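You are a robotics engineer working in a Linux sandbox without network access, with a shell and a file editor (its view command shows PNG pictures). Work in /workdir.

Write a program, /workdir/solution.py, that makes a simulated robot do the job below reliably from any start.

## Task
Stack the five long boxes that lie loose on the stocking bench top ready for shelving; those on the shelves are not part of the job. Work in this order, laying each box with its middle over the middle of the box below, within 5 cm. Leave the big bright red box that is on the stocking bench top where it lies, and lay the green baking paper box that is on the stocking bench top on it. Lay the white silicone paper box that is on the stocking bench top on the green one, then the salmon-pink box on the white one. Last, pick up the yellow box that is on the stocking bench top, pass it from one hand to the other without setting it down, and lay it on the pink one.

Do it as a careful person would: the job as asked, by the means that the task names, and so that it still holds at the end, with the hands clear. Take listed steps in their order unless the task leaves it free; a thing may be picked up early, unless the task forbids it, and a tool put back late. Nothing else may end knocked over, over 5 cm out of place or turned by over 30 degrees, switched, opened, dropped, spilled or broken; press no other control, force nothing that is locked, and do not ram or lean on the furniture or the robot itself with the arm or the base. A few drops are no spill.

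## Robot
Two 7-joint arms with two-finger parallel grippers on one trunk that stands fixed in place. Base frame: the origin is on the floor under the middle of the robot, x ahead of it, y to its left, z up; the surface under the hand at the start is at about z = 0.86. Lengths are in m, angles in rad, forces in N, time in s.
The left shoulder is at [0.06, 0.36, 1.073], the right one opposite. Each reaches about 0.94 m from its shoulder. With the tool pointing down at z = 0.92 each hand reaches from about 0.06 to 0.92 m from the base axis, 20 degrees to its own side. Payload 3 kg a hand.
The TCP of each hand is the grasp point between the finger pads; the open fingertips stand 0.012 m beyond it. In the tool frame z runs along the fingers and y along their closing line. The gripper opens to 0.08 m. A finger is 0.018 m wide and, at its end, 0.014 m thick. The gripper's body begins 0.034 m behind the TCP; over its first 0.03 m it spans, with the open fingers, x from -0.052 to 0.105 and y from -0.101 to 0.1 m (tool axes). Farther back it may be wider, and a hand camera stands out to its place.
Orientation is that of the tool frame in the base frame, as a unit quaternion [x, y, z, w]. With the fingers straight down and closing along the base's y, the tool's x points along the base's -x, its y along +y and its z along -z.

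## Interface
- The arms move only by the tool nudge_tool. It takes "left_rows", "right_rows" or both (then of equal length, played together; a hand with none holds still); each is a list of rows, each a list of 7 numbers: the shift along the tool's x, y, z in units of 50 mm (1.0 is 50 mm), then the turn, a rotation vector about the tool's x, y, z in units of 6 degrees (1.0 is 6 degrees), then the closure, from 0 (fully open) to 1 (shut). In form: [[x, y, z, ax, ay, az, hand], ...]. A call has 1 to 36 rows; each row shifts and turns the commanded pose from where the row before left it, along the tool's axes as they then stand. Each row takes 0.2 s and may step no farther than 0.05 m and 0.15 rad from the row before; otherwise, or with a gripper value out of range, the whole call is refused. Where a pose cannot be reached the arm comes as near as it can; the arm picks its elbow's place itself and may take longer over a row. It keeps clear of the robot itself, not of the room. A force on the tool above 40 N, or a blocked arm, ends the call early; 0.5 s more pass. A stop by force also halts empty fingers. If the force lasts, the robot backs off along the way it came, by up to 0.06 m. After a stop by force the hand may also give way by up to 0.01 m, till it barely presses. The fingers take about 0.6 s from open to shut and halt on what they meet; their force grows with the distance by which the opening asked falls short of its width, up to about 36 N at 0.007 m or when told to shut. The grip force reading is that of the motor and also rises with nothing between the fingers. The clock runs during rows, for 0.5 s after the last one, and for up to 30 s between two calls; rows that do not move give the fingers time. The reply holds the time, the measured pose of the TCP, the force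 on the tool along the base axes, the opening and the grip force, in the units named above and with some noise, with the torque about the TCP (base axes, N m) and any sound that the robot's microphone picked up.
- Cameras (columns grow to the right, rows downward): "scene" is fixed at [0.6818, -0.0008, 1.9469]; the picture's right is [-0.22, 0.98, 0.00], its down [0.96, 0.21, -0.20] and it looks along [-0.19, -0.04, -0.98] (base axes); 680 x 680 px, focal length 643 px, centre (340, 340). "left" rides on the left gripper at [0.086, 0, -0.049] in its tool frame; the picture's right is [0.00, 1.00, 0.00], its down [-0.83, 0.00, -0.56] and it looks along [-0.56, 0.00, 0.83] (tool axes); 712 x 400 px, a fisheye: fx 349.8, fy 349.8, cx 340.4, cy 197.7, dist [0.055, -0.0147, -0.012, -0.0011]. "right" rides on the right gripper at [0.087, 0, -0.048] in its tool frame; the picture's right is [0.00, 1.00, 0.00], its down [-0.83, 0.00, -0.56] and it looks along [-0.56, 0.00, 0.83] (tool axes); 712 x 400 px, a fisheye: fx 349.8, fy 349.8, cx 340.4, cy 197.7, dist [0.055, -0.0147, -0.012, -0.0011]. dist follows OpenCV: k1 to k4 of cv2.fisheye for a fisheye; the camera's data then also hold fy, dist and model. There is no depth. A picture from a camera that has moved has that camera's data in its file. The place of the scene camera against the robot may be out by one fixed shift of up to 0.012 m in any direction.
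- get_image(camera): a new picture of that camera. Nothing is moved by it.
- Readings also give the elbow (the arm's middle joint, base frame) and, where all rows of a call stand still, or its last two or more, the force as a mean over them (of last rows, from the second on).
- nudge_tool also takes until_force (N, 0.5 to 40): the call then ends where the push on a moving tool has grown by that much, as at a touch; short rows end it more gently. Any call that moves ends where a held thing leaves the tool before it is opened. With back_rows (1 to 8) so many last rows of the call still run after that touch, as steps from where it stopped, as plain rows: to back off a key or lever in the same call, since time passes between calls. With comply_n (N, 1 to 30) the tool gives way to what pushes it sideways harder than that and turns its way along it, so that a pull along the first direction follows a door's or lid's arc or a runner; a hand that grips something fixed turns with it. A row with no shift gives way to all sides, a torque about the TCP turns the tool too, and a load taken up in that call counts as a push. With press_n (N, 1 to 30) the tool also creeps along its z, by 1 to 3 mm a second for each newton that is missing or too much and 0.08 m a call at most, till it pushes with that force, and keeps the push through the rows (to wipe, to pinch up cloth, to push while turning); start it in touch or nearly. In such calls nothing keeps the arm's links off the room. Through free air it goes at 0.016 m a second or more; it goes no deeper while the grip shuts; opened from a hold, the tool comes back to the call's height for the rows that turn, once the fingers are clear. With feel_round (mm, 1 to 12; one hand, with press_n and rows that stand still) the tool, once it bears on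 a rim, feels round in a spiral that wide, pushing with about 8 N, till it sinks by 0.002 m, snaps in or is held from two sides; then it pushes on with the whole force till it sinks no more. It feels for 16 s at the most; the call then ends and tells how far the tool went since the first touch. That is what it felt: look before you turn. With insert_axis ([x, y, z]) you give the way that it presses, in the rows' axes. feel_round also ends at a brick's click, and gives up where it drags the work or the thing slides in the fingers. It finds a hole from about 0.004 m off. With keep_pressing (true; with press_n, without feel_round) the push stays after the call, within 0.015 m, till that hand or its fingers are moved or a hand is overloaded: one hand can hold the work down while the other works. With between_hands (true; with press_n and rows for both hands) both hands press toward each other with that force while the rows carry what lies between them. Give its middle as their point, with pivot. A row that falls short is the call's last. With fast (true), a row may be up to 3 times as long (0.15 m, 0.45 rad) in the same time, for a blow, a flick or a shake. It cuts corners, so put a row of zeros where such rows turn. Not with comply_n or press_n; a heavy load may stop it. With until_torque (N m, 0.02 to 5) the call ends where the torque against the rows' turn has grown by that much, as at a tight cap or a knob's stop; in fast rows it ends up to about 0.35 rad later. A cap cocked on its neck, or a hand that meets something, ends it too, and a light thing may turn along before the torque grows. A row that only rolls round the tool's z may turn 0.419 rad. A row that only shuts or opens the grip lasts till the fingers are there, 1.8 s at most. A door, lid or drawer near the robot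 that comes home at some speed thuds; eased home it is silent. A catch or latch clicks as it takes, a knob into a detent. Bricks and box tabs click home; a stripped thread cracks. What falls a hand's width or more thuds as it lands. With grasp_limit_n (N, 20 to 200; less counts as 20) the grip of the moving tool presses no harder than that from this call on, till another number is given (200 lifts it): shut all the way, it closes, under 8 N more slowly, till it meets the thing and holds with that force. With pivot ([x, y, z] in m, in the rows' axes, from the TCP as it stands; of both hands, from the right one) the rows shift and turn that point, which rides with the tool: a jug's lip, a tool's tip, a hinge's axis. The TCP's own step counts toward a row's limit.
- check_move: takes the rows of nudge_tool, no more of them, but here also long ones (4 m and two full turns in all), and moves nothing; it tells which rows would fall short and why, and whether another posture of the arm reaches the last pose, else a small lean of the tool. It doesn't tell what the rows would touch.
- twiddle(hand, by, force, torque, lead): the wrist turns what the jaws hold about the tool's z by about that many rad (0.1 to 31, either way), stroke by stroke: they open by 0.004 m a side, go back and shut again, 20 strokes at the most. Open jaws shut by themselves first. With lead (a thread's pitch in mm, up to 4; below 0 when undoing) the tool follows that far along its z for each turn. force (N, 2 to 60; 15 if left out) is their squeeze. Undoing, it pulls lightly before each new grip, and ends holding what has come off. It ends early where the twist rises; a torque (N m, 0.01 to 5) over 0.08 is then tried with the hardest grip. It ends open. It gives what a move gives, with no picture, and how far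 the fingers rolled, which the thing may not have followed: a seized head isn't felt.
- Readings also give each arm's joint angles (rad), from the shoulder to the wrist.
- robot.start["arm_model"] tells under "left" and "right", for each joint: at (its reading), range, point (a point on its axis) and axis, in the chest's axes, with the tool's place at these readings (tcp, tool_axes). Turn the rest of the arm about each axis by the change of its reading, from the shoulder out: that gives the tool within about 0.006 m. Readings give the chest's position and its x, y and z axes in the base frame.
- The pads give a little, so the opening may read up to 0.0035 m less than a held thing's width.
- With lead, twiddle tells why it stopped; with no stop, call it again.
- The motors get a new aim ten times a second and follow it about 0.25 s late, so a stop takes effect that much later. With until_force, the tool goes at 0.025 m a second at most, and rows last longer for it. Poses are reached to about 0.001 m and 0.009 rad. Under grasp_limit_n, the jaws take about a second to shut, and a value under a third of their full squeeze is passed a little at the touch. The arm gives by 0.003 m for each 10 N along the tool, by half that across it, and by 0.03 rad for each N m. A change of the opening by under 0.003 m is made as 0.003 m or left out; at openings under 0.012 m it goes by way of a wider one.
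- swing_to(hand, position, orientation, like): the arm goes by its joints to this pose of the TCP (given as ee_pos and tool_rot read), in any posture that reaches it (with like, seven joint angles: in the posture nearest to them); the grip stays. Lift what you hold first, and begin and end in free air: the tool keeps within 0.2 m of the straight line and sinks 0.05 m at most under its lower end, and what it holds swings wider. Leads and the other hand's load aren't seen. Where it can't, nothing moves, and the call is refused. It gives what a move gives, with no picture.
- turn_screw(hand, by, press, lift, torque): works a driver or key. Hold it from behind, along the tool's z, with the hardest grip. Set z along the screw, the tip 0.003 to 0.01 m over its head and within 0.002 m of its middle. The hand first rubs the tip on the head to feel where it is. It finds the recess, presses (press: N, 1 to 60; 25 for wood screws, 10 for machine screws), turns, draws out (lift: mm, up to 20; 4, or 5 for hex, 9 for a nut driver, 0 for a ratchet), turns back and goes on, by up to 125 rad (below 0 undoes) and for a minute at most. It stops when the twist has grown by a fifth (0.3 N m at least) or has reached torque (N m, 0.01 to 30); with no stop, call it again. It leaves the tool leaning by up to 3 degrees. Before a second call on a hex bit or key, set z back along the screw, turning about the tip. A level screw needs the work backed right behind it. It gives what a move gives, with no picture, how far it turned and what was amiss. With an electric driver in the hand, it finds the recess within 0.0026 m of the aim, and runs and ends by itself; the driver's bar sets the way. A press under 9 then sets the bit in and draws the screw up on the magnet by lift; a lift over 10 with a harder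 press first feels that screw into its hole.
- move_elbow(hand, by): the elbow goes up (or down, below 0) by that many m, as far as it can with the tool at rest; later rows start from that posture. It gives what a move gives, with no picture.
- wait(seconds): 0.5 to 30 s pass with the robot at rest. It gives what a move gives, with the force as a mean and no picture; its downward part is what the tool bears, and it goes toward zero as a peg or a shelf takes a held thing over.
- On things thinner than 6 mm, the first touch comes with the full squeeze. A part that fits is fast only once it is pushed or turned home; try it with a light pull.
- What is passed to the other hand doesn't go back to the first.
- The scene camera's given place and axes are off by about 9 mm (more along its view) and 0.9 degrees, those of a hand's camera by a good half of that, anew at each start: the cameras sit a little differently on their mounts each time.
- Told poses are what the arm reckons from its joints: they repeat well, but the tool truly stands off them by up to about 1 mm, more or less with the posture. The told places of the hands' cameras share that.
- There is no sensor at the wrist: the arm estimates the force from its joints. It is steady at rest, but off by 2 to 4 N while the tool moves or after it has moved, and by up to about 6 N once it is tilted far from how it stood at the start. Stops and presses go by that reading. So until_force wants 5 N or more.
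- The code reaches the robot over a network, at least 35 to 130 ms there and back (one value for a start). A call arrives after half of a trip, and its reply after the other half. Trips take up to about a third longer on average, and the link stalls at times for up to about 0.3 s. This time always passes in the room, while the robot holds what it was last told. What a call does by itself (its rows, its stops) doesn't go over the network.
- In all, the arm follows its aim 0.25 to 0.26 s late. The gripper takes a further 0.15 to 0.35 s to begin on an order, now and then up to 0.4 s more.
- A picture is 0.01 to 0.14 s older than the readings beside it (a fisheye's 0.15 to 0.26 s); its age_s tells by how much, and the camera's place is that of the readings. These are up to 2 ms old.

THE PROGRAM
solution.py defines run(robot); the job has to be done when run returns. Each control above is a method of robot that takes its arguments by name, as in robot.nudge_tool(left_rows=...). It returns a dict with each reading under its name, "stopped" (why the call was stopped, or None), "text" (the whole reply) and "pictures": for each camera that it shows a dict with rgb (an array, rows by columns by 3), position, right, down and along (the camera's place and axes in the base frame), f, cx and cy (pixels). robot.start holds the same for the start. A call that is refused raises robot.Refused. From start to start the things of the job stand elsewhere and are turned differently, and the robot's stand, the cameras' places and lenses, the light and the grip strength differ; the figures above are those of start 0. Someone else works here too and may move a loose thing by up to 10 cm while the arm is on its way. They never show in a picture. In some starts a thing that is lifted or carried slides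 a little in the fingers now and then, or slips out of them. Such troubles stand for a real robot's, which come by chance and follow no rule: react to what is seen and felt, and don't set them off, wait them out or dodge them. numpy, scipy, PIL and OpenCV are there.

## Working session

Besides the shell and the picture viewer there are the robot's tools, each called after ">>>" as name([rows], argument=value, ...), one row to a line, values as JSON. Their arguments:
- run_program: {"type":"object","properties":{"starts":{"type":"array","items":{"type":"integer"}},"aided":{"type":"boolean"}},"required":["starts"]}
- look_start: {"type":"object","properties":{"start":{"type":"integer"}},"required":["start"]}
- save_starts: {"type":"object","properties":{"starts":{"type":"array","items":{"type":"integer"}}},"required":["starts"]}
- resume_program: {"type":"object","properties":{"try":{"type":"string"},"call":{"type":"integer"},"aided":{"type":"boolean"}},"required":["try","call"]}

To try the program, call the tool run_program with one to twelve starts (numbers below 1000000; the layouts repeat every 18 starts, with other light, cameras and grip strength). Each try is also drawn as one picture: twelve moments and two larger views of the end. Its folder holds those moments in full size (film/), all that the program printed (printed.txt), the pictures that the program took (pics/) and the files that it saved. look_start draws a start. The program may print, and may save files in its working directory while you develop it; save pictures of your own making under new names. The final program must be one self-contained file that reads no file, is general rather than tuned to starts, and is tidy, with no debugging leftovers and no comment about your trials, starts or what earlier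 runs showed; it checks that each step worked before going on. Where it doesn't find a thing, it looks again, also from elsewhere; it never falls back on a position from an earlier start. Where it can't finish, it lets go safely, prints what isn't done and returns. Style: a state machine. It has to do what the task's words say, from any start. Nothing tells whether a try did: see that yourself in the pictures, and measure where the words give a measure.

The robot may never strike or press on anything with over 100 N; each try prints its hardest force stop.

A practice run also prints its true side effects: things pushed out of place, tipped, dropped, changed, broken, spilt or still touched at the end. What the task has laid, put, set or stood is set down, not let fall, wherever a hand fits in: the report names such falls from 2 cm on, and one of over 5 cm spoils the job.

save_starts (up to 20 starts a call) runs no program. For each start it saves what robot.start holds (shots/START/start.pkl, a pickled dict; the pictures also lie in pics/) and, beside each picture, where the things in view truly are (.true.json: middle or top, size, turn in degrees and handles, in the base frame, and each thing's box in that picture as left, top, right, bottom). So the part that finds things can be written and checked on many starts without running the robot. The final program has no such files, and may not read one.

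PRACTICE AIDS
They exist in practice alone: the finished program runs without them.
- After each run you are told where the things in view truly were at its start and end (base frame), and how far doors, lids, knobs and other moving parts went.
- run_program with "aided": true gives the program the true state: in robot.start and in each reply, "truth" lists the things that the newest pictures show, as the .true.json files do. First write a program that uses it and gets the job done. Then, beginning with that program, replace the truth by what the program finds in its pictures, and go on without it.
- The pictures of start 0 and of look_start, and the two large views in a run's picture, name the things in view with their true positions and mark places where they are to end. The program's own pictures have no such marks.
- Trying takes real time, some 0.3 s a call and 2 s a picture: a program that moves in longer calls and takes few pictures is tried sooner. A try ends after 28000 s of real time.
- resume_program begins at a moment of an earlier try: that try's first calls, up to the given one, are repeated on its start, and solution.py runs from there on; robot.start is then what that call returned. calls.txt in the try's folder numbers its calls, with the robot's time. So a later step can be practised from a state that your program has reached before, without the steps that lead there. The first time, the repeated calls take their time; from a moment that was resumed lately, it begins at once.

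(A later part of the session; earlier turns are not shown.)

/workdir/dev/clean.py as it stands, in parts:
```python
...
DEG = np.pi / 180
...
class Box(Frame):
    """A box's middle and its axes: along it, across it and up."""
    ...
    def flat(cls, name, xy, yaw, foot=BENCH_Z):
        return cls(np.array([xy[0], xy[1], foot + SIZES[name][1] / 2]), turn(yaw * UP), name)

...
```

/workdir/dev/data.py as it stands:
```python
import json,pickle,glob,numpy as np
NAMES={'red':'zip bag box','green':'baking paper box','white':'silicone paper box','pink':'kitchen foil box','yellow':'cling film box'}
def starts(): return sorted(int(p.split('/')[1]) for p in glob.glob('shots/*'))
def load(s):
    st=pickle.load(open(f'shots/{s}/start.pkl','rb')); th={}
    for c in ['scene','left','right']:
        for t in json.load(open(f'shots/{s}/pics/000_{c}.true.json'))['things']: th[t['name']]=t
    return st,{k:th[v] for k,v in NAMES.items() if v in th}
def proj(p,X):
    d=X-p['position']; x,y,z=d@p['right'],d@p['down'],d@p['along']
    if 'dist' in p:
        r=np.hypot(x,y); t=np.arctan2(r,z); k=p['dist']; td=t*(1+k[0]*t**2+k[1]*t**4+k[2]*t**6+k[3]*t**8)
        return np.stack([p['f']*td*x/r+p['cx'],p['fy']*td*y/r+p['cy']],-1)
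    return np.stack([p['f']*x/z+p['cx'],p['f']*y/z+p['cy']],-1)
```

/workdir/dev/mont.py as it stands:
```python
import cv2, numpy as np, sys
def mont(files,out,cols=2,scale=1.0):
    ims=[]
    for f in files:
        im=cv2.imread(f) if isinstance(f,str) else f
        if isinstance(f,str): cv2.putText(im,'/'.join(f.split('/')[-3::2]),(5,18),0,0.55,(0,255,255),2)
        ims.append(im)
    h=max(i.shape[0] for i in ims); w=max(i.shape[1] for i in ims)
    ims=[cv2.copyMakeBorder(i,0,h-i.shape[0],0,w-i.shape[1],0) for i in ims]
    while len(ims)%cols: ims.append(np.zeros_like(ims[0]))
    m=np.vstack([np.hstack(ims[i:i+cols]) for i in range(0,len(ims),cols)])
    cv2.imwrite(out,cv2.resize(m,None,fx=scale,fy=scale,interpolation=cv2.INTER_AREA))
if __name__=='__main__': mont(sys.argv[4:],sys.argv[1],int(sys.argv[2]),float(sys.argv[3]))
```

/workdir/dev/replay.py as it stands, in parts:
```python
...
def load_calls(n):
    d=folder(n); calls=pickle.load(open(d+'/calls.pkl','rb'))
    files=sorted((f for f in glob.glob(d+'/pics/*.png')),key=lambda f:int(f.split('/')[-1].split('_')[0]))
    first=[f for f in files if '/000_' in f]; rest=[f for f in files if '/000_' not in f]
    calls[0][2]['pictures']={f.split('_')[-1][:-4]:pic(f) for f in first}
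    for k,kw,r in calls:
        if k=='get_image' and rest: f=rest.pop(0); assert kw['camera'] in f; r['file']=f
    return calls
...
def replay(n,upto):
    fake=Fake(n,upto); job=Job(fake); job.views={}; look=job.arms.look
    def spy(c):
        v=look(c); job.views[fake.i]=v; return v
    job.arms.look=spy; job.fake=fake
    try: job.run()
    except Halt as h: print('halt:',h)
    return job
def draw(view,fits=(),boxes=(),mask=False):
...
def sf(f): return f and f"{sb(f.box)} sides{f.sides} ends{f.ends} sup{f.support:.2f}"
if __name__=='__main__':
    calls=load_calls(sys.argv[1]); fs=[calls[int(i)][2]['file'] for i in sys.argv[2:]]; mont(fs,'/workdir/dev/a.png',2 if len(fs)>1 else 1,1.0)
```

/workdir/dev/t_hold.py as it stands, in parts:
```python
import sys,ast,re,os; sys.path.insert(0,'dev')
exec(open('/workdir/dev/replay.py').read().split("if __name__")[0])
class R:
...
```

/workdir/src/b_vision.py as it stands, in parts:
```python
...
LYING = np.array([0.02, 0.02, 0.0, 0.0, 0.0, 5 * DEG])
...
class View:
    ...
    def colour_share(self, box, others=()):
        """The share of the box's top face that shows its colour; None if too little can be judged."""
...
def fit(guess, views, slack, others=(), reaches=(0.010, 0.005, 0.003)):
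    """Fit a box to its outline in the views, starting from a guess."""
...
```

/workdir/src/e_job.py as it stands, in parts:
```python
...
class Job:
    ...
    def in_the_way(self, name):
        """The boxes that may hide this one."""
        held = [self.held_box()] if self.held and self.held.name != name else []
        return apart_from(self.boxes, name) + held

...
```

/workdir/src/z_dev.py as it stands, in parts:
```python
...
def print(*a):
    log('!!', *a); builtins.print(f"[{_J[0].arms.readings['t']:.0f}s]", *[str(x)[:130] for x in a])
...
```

```bash
cd /workdir && python3 dev/sum.py 15 18 19 21 23 26 | grep -v '^ *$' | cut -c1-170; grep -n -A42 'injected in row 5' runs/015_start24/log.txt | grep -v '^[0-9]*-recover' | cut -c1-200 | sed -n '3,8p;28,60p'
```

```text
015_start18 wR>[.038,.015,.08,0,0] 
      stop call 15 injected in row 1 of 12 at [0.7769, -0.1957, 0.973] F [1.9, 0.4, 2.2]
      FELL white {'centre': [0.82, -0.129, 0.885], 'yaw': -98.0, 'tilt': 0}
      wR>[0,.015,.08,0,0] gR 
      stop call 49 injected in row 1 of 11 at [0.5484, -0.2284, 0.9437] F [-0.1, 0.8, 0.8]
      FELL green {'centre': [0.513, -0.221, 0.889], 'yaw': -101.0, 'tilt': 0}
      gR wR pL> pR 
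      stop call 127 injected in row 4 of 13 at [0.5679, -0.228, 1.0688] F [-0.4, -0.2, -0.6]
      FELL pink {'centre': [0.545, -0.227, 0.887], 'yaw': -97.0, 'tilt': 0}
      pR[0,.023,.08,0,-11.0] yL[.047,.018,.08,14.0,0]
      err survey:2/2/1/0.9 sight:2/1/1/0.5 grasp:4/1/2/0.5 verify:2/1/1/0.6 aim:5/0/2/0.5 pass_over:3/0/7/0.3
015_start19 gR wR pL>[0,.019,.08,0,0] 
      stop call 58 injected in row 2 of 10 at [0.6626, 0.1177, 0.9884] F [0.2, 0.7, -0.7]
      FELL pink {'centre': [0.689, 0.164, 0.888], 'yaw': -90.0, 'tilt': 0}
      pR[.038,.023,.067,0,0] 
      stop call 76 injected in row 8 of 13 at [0.5815, -0.4037, 1.1015] F [0.0, 0.0, 2.2]
      FELL pink {'centre': [0.689, -0.347, 0.887], 'yaw': -80.0, 'tilt': 180}
      pR~c3.4_press1,-0.05,0_by_[0.06_0.01_0.__] 
      MOVED pink call 85 t 146.3 [0.689, -0.347, 0.887] -80.0 -> [0.742, -0.338, 0.887] -84.0 tilt 180 L [0.3705, 0.5806, 1.1999] R [0.7302, -0.2904, 0.9266]
      pR[0,.015,.08,0,0] yL[.047,.018,.08,14.0,0]
      err survey:21/2/1/0.5 sight:1/0/1/0.5 grasp:2/1/1/0.6 aim:6/1/5/0.5 verify:20/1/1/0.3 pass_over:1/0/5/0.1
015_start21 wR>[0,.015,.08,0,0] gR wR 
      stop call 56 injected in row 4 of 9 at [0.6963, -0.1819, 1.048] F [1.3, 0.3, 0.0]
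      FELL white {'centre': [0.741, -0.183, 0.885], 'yaw': -92.0, 'tilt': 0}
      !! Setback in plan: the white box is not to be seen
      !! Setback in plan: the white box is not to be seen
      !! Setback in plan: the white box is not to be seen
      !! Setback in plan: the white box is not to be seen
      !! Setback in plan: the white box is not to be seen
      !! Setback in plan: the white box is not to be seen
      !! Setback in plan: the white box is not to be seen
      err survey:2/2/1/0.4 sight:1/2/0/0.2 grasp:1/0/0/0.2 verify:1/1/0/0.4 aim:1/0/1/0.1
015_start23 gR[-.02,.023,.08,0,0] wR pR yL[.047,.018,.08,14.0,0] 
      stop call 94 injected in row 6 of 12 at [0.5568, -0.3321, 1.1561] F [1.2, 0.5, 0.0]
      FELL yellow {'centre': [0.512, -0.288, 0.885], 'yaw': -91.0, 'tilt': 0}
      yL~c2.6_press-1,0,28_by_[-0.08__0.____0.__] 
      MOVED yellow call 103 t 175.9 [0.512, -0.288, 0.885] -91.0 -> [0.442, -0.291, 0.885] -89.0 tilt 0 L [0.4442, -0.2884, 0.9242] R [0.3702, -0.5797, 1.1992]
      yR
      err survey:2/1/1/0.6 sight:3/1/1/0.5 grasp:2/1/1/0.5 aim:3/1/2/0.4 verify:3/9/1/1.5 pass_over:2/0/2/0.7
015_start26 gL wR[0,.023,.08,0,5] pL yL[.047,.018,.08,14.0,0]
      err survey:4/2/1/0.6 sight:3/1/1/0.3 grasp:2/1/3/0.4 aim:2/0/5/0.6 verify:4/2/1/0.6 pass_over:3/0/5/0.1
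30:!! Setback in lay: the right hand did not get there: injected in row 5 of 13
32-survey    t164 call98 cpu0.7 r(0.643,-0.290,0.891,-90,0.0)e[-0,0,0,-0.1,t0] g(0.645,-0.291,0.951,90,0.0)e[-1,-1,1,-0.3,t0] w(0.645,-0.292,1.005,90,0.0)e[-1,-0,1,-0.1,t0] p(0.645,-0.293,1.058,90,0.0
33-plan      t164 call98 cpu2.1 yellow right pull c1.5 press-1,0,0 by [-0.05  0.03  0.  ]
34-sight     t170 call100 cpu0.6 y(0.539,-0.291,0.885,-89,0.0)e[-1,1,0,-0.0,t0]
35-   stop call 102 stopped in row 10 (right hand): the force on the tool changed by as much as was asked; the at [0.5493, -0.2911, 0.9217] F [-0.2, -0.5, 3.0]
36-   MOVED yellow call 103 t 179.1 [0.538, -0.292, 0.885] -89.0 -> [0.489, -0.265, 0.885] -89.0 tilt 0 L [0.3703, 0.5806, 1.1989] R [0.4981, -0.2631, 0.9217]
61-plan      t269 call163 cpu0.0 yellow right stack c0.3 grip[1.0, 0.0, 0.023, 0.08, 0.0, 0.0] goal [ 0.645 -0.293  1.11 ] -90 meet None
62-sight     t273 call165 cpu0.3 y(0.490,-0.242,0.869,-89,0.0)e[-23,2,-16,-0.2,t0]
63-plan      t273 call165 cpu0.0 yellow right stack c0.3 grip[1.0, 0.0, 0.023, 0.08, 0.0, 0.0] goal [ 0.645 -0.293  1.11 ] -90 meet None
64-sight     t276 call167 cpu0.1 y(0.489,-0.244,0.869,-89,0.0)e[-21,1,-16,-0.2,t0]
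65-grasp     t278 call169 cpu0.3 y(0.489,-0.244,0.869,-89,0.0)e[-21,1,-16,-0.2,t0]
66-sight     t281 call171 cpu0.1 y(0.489,-0.244,0.869,-89,0.0)e[-21,1,-16,-0.2,t0]
67-   stop call 174 stopped in row 14 (right hand): the force on the tool passed its limit at 40 N (the readin at [0.4903, -0.2443, 0.8745] F [0.0, -0.6, 0.5]
68-   stop call 175 stopped in row 1 (right hand): the force on the tool passed its limit at 40 N (the reading at [0.49, -0.2447, 0.8756] F [0.2, -3.1, 1.0]
69-   stop call 176 stopped in row 1 (right hand): the force on the tool passed its limit at 40 N (the reading at [0.4902, -0.2445, 0.8753] F [-0.4, -0.2, -0.2]
70-grasp     t293 call180 cpu1.2 held y(0.490,-0.268,0.898,-89,0.2)e[4,-0,-12,-0.4,t1] F18.0 q[-0.115, 0.002, 0.38, 2.581, -0.009, 0.559, -1.311]
71-aim       t297 call183 cpu0.8 held y(0.485,-0.294,1.150,-90,0.3)e[6,-0,-11,-0.4,t1] F18.0 q[-0.119, -0.408, 0.288, 2.267, 0.115, 1.271, -1.45]
72-!! Setback in lay: the yellow box did not come to rest where it should
```

View /workdir/runs/015_start24/film.png

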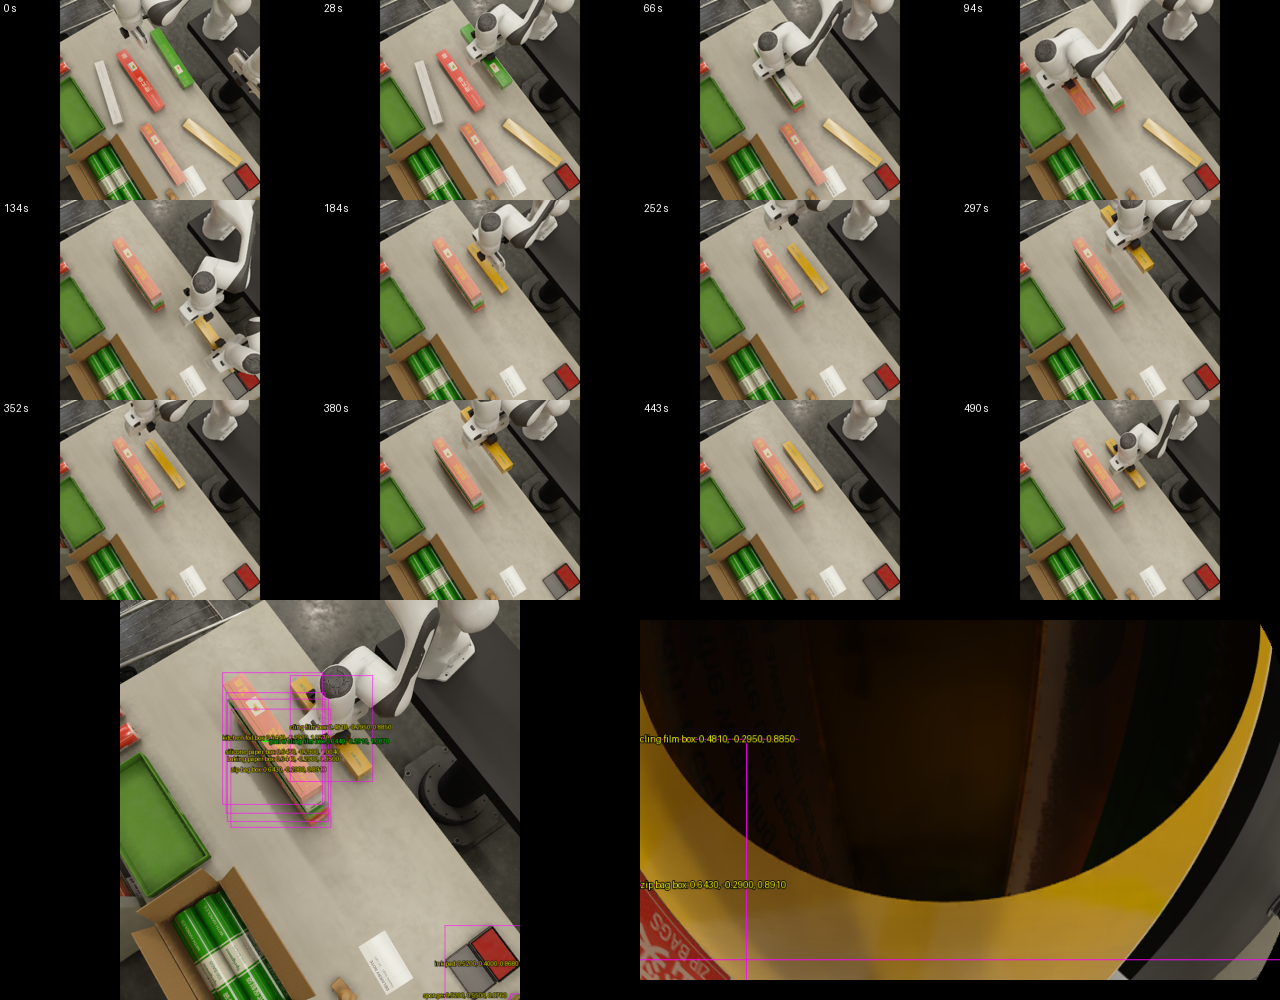

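```bash
cd /workdir && sed -n 37,46p runs/015_start24/log.txt | cut -c1-150; cat > dev/t1.py <<'E'
import sys; sys.path.insert(0,'dev')
exec(open('/workdir/dev/replay.py').read().split("if __name__")[0])
j=replay('15:24',125); t=j.fake.truth['yellow']; b=Box.flat('yellow',t['centre'],t['yaw']*DEG); ims=[]
for i,v in j.views.items():
    if i>104 and v.camera is not j.arms.cameras['scene']:
        f=fit(b,[v],LYING,j.in_the_way('yellow')); print(i,sf(f),v.colour_share(b),np.round(v.camera.bench)); ims.append(draw(v,[f]))
mont(ims[:4],'dev/a.png',2,0.8)
E
python3 dev/t1.py
```

```text
pull      t182 call105 cpu0.0 y(0.486,-0.262,0.885,-89,0.0)e[-3,-2,0,-0.0,t0]
verify    t184 call107 cpu0.0 y(0.486,-0.262,0.885,-89,0.0)e[-3,-2,0,-0.0,t0]
plan      t184 call107 cpu0.0 yellow right stack c0.4 grip[1.0, 0.0, 0.023, 0.08, 0.0, 0.0] goal [ 0.645 -0.293  1.11 ] -90 meet None
sight     t190 call111 cpu1.0 y(0.491,-0.266,0.885,-89,0.0)e[1,3,0,0.2,t0]
grasp     t194 call113 cpu0.4 y(0.491,-0.266,0.885,-89,0.0)e[1,3,0,0.2,t0]
!! Setback in sight: the yellow box is not where it was
recover   t205 call121 cpu0.0 y(0.491,-0.266,0.885,-89,0.0)e[1,3,0,0.2,t0]
survey    t208 call123 cpu0.5 r(0.643,-0.290,0.891,-90,0.0)e[-0,0,0,-0.1,t0] g(0.645,-0.291,0.951,90,0.0)e[-1,-1,1,-0.3,t0] w(0.645,-0.292,1.005,90,0.
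plan      t208 call123 cpu0.0 yellow right stack c0.3 grip[1.0, 0.0, 0.023, 0.08, 0.0, 0.0] goal [ 0.645 -0.293  1.11 ] -90 meet None
!! Setback in sight: the yellow box is not where it was
Setback in lay: the right hand did not get there: injected in row 5 of 13
Setback in sight: the yellow box is not where it was
halt: limit
107 yellow(0.490,-0.265,0.885,-89.1,0.0) sides45 ends24 sup0.70 0.9978809 [171. 169. 151.]
109 yellow(0.488,-0.266,0.885,-89.4,0.0) sides33 ends7 sup0.65 0.9996232 [171. 169. 151.]
111 yellow(0.487,-0.266,0.885,-89.7,0.0) sides21 ends7 sup0.70 0.9977405 [171. 169. 151.]
113 yellow(0.488,-0.264,0.885,-89.3,0.0) sides24 ends0 sup0.50 1.0 [171. 169. 151.]
115 yellow(0.489,-0.266,0.885,-89.2,0.0) sides32 ends7 sup0.64 0.9991584 [171. 169. 151.]
117 yellow(0.487,-0.266,0.885,-89.8,0.0) sides20 ends7 sup0.67 0.99961 [171. 169. 151.]
119 yellow(0.489,-0.265,0.885,-89.1,0.0) sides48 ends18 sup0.59 0.99613386 [171. 169. 151.]
125 yellow(0.488,-0.266,0.885,-89.4,0.0) sides33 ends7 sup0.65 1.0 [171. 169. 151.]
```

View /workdir/dev/a.png

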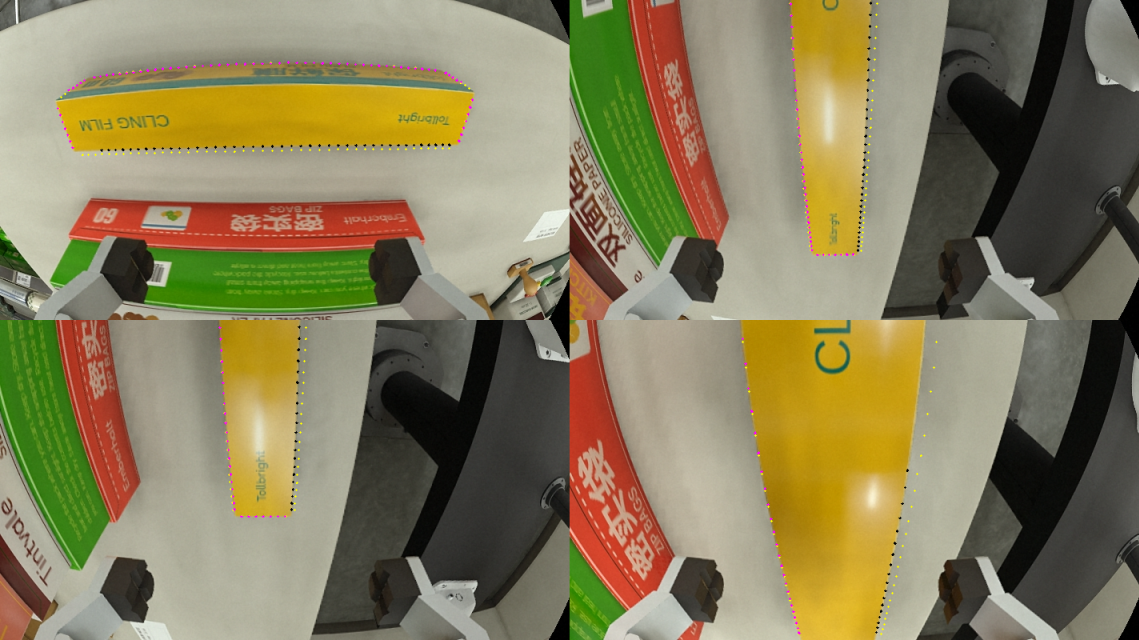

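```bash
cd /workdir && cat > dev/t1.py <<'E'
import sys; sys.path.insert(0,'dev')
exec(open('/workdir/dev/replay.py').read().split("if __name__")[0])
c=load_calls('15:24'); last=None
for i,(k,kw,r) in enumerate(c[:182]):
    t=[t for t in r.get('truth') or [] if t['name']==NAMES['yellow']]
    s=t and {a:b for a,b in t[0].items() if a not in('centre','yaw','tilt','foot_top_z','name','box','boxes','handles') and 'box' not in a}
    if s and s!=last: print(i,s)
    last=s or last
    if k=='nudge_tool' and (66<i<104 or i>173) and max(r['left_grasp_force'],r['right_grasp_force'])>3: print(i,r['t'],'L',r['left_gripper_width'],r['left_grasp_force'],r['left_contact_force'],'R',r['right_gripper_width'],r['right_grasp_force'],r['right_contact_force'], r.get('sound') or '')
print([ (i,l[:100]) for i,(k,kw,r) in enumerate(c[:182]) for l in r.get('text','').split('\n') if 'sound' in l or 'hear' in l])
print(c[103][2]['right_contact_force'],c[95][2].keys())
E
python3 dev/t1.py | cut -c1-400
```

```text
0 {'size': [0.315, 0.05, 0.05]}
75 124.5 L 0.0485 18.0 [-1.2, -0.1, 2.5] R 0.0799 0.1 [-0.8, 0.0, 0.2] 
76 126.4 L 0.0485 18.1 [-0.1, -1.0, -1.8] R 0.0799 0.0 [-0.6, 0.3, 0.2] 
79 128.7 L 0.0485 18.0 [1.5, -1.2, -0.5] R 0.0799 0.0 [-0.4, -0.9, 0.5] 
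80 129.7 L 0.0485 17.5 [1.7, -1.3, -0.8] R 0.0799 0.0 [-0.4, -1.0, 0.4] 
81 134.0 L 0.0485 17.9 [0.1, -0.7, -1.1] R 0.0799 0.0 [0.3, -1.5, 1.2] 
83 136.1 L 0.0485 18.0 [0.1, -0.6, -1.1] R 0.0799 0.1 [0.3, -2.2, 2.2] 
84 139.3 L 0.0485 17.3 [0.2, -0.6, -1.0] R 0.0799 0.0 [0.5, -1.2, 2.2] 
85 142.2 L 0.0459 17.9 [0.2, 0.0, 0.1] R 0.0459 17.5 [0.0, -2.6, 1.6] 
86 143.7 L 0.0799 0.0 [-0.2, -1.0, 1.2] R 0.0459 17.5 [0.5, -1.5, 3.0] 
87 145.5 L 0.0799 0.0 [2.0, -0.2, -0.9] R 0.0459 17.6 [0.3, -1.3, 2.7] 
88 147.1 L 0.0799 0.1 [0.6, -1.2, -0.4] R 0.0459 17.4 [0.2, -1.0, 0.5] 
90 150.3 L 0.0799 0.1 [0.7, -2.1, -1.2] R 0.0459 17.9 [0.1, -0.7, 1.2] 
91 155.5 L 0.0799 0.0 [-0.3, -1.3, -0.6] R 0.0459 17.4 [0.5, -0.3, -3.9] 
177 291.0 L 0.0799 0.1 [-1.3, -1.4, 0.0] R 0.0459 18.3 [-2.8, -1.6, 5.1] 
178 292.8 L 0.0799 0.0 [-1.2, -1.4, -0.3] R 0.0459 18.0 [-0.5, 0.0, -2.2] 
181 297.1 L 0.0799 0.0 [-0.5, -1.2, 0.8] R 0.0459 18.0 [0.1, 0.1, -2.6] 
[(86, 'heard: crack'), (94, 'heard: thud')]
[4.0, -5.7, 8.7] dict_keys(['stopped', 'text', 't', 'left_ee_pos', 'left_tool_rot', 'left_contact_force', 'left_mean force', 'left_ft_torque', 'left_gripper_width', 'left_grasp_force', 'left_joint angles', 'left_elbow', 'right_ee_pos', 'right_tool_rot', 'right_contact_force', 'right_mean force', 'right_ft_torque', 'right_gripper_width', 'right_grasp_force', 'right_joint angles', 'right_elbow', "ri
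```

```bash
cd /workdir && grep -l crack runs/*/calls.pkl runs/*/printed.txt 2>/dev/null; cat > solution.py <<'E'
def run(robot):
    r = robot.start
    for limit in (20, 23, 26, 29, 32, 35, 40, 50, 200):
        r = robot.nudge_tool(left_rows=[[0, 0, 0, 0, 0, 0, 1.0]] * 6, grasp_limit_n=limit)
        print(limit, r['left_gripper_width'], r['left_grasp_force'], [l for l in r['text'].split('\n') if 'heard' in l])
E
```

```text
runs/015_start24/calls.pkl
```

>>> resume_program(try="015_start24", call=84, aided=true)

```text
start 24: the program ran to its end; ended at 156 s after 9 calls; force stops 0; side effects: bench box broken; bench box is still touched; picture: runs/016_start24/film.png
truly, at the start (base frame, m): baking paper box middle [0.437, -0.3, 0.889], turned 86.0 degrees; zip bag box middle [0.643, -0.29, 0.891], turned -90.0 degrees; silicone paper box middle [0.81, -0.329, 0.885], turned -105.0 degrees; kitchen foil box middle [0.755, 0.08, 0.888], turned -90.0 degrees; cling film box middle [0.531, 0.171, 0.885], turned -73.0 degrees
truly, at the end (base frame, m): baking paper box middle [0.644, -0.29, 0.95], turned 90.0 degrees; zip bag box middle [0.643, -0.29, 0.891], turned -90.0 degrees; silicone paper box middle [0.645, -0.291, 1.004], turned -90.0 degrees; kitchen foil box middle [0.644, -0.291, 1.057], turned -90.0 degrees; cling film box middle [0.53, 0.16, 0.95], turned -90.0 degrees; delivery note middle [0.71, 0.27, 0.86], turned -94.0 degrees; ink pad middle [0.52, 0.4, 0.868], turned -90.0 degrees; top bench drawer middle [0.631, 0.352, 0.728], slid to 0.0 (shut 0.0, open 0.4); rubber stamp middle [0.83, 0.265, 0.899], turned -82.0 degrees; sponge middle [0.52, 0.55, 0.876]; front carton flap middle [0.894, 0.055, 1.007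], turned to 128.0 degrees (shut 0.0, open 150.0); clear key middle [0.893, 0.354, 0.901], slid to -0.0 (shut 0.0, open 0.004); print key middle [0.893, 0.412, 0.901], slid to -0.0 (shut 0.0, open 0.004); handle bag roll middle [0.952, 0.057, 0.89], turned -90.0 degrees; station power switch middle [0.933, 0.381, 0.901], turned to 12.0 degrees (shut -12.0, open 12.0)
truly, parts that move: right cupboard door turns from 0 (shut) to 105 (open) degrees: 0 at the start, 0 to 0 on the way, 0 at the end; right carton flap turns from 0 (shut) to 150 (open) degrees: 112 at the start, 112 to 112 on the way, 112 at the end; front carton flap turns from 0 (shut) to 150 (open) degrees: 128 at the start, 128 to 128 on the way, 128 at the end; left carton flap turns from 0 (shut) to 150 (open) degrees: 108 at the start, 108 to 108 on the way, 108 at the end; clear key slides from 0 (shut) to 4 (open) mm: -0 at the start, -0 to -0 on the way, -0 at the end; top bench drawer slides from 0 (shut) to 400 (open) mm: 0 at the start, 0 to 0 on the way, 0 at the end; print key slides from 0 (shut) to 4 (open) mm: -0 at the start, -0 to -0 on the way, -0 at the end; station power switch turns from -12 (shut) to 12 (open) degrees: 12 at the start, 12 to 12 on the way, 12 at the end
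20 0.0485 17.9 []
23 0.0485 18.2 []
26 0.0469 20.3 []
29 0.0422 26.6 ['heard: crack']
32 0.0422 26.7 []
35 0.0422 26.5 []
40 0.0422 26.9 []
50 0.0422 26.5 []
200 0.0422 26.6 []
```

```bash
cd /workdir; ls; ls src dev runs | head -150; wc -l src/*.py; cat dev/build.sh
```

```text
__pycache__
dev
pics
runs
shots
solution.py
src
src_v1
start0
dev:
a.png
b.png
base.py
build.sh
clean.py
col.py
col2.py
data.py
list.py
m0.png
m1.png
m2.png
mont.py
montage.py
probe_pull.py
replay.py
sum.py
t1.py
t15.py
t_held.py
t_hold.py
t_hold2.py
t_plan.py
t_scene.py
t_tip.py

runs:
002_start0
003_start0
004_start0
004_start15
004_start22
007_start0
008_start4
009_start4
010_start4
011_start0
011_start1
011_start2
011_start3
011_start4
011_start5
012_start10
012_start11
012_start12
012_start13
012_start14
012_start15
012_start16
012_start17
012_start6
012_start7
012_start8
012_start9
013_start11
014_start10
014_start11
014_start14
014_start15
014_start2
014_start7
015_start18
015_start19
015_start21
015_start23
015_start24
015_start26
016_start24

src:
a_head.py
b_vision.py
c_body.py
d_plan.py
e_job.py
z_dev.py
  150 src/a_head.py
  416 src/b_vision.py
  210 src/c_body.py
  374 src/d_plan.py
  501 src/e_job.py
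   66 src/z_dev.py
 1717 total
#!/bin/bash
cd /workdir; cat src/[a-e]_*.py > dev/clean.py
if [ "$1" = clean ]; then cp dev/clean.py solution.py; else cat dev/clean.py src/z_dev.py | sed "s/^_INJECT = 0/_INJECT = ${1:-0}/" > solution.py; fi
python3 -m py_compile solution.py && wc -l solution.py
```

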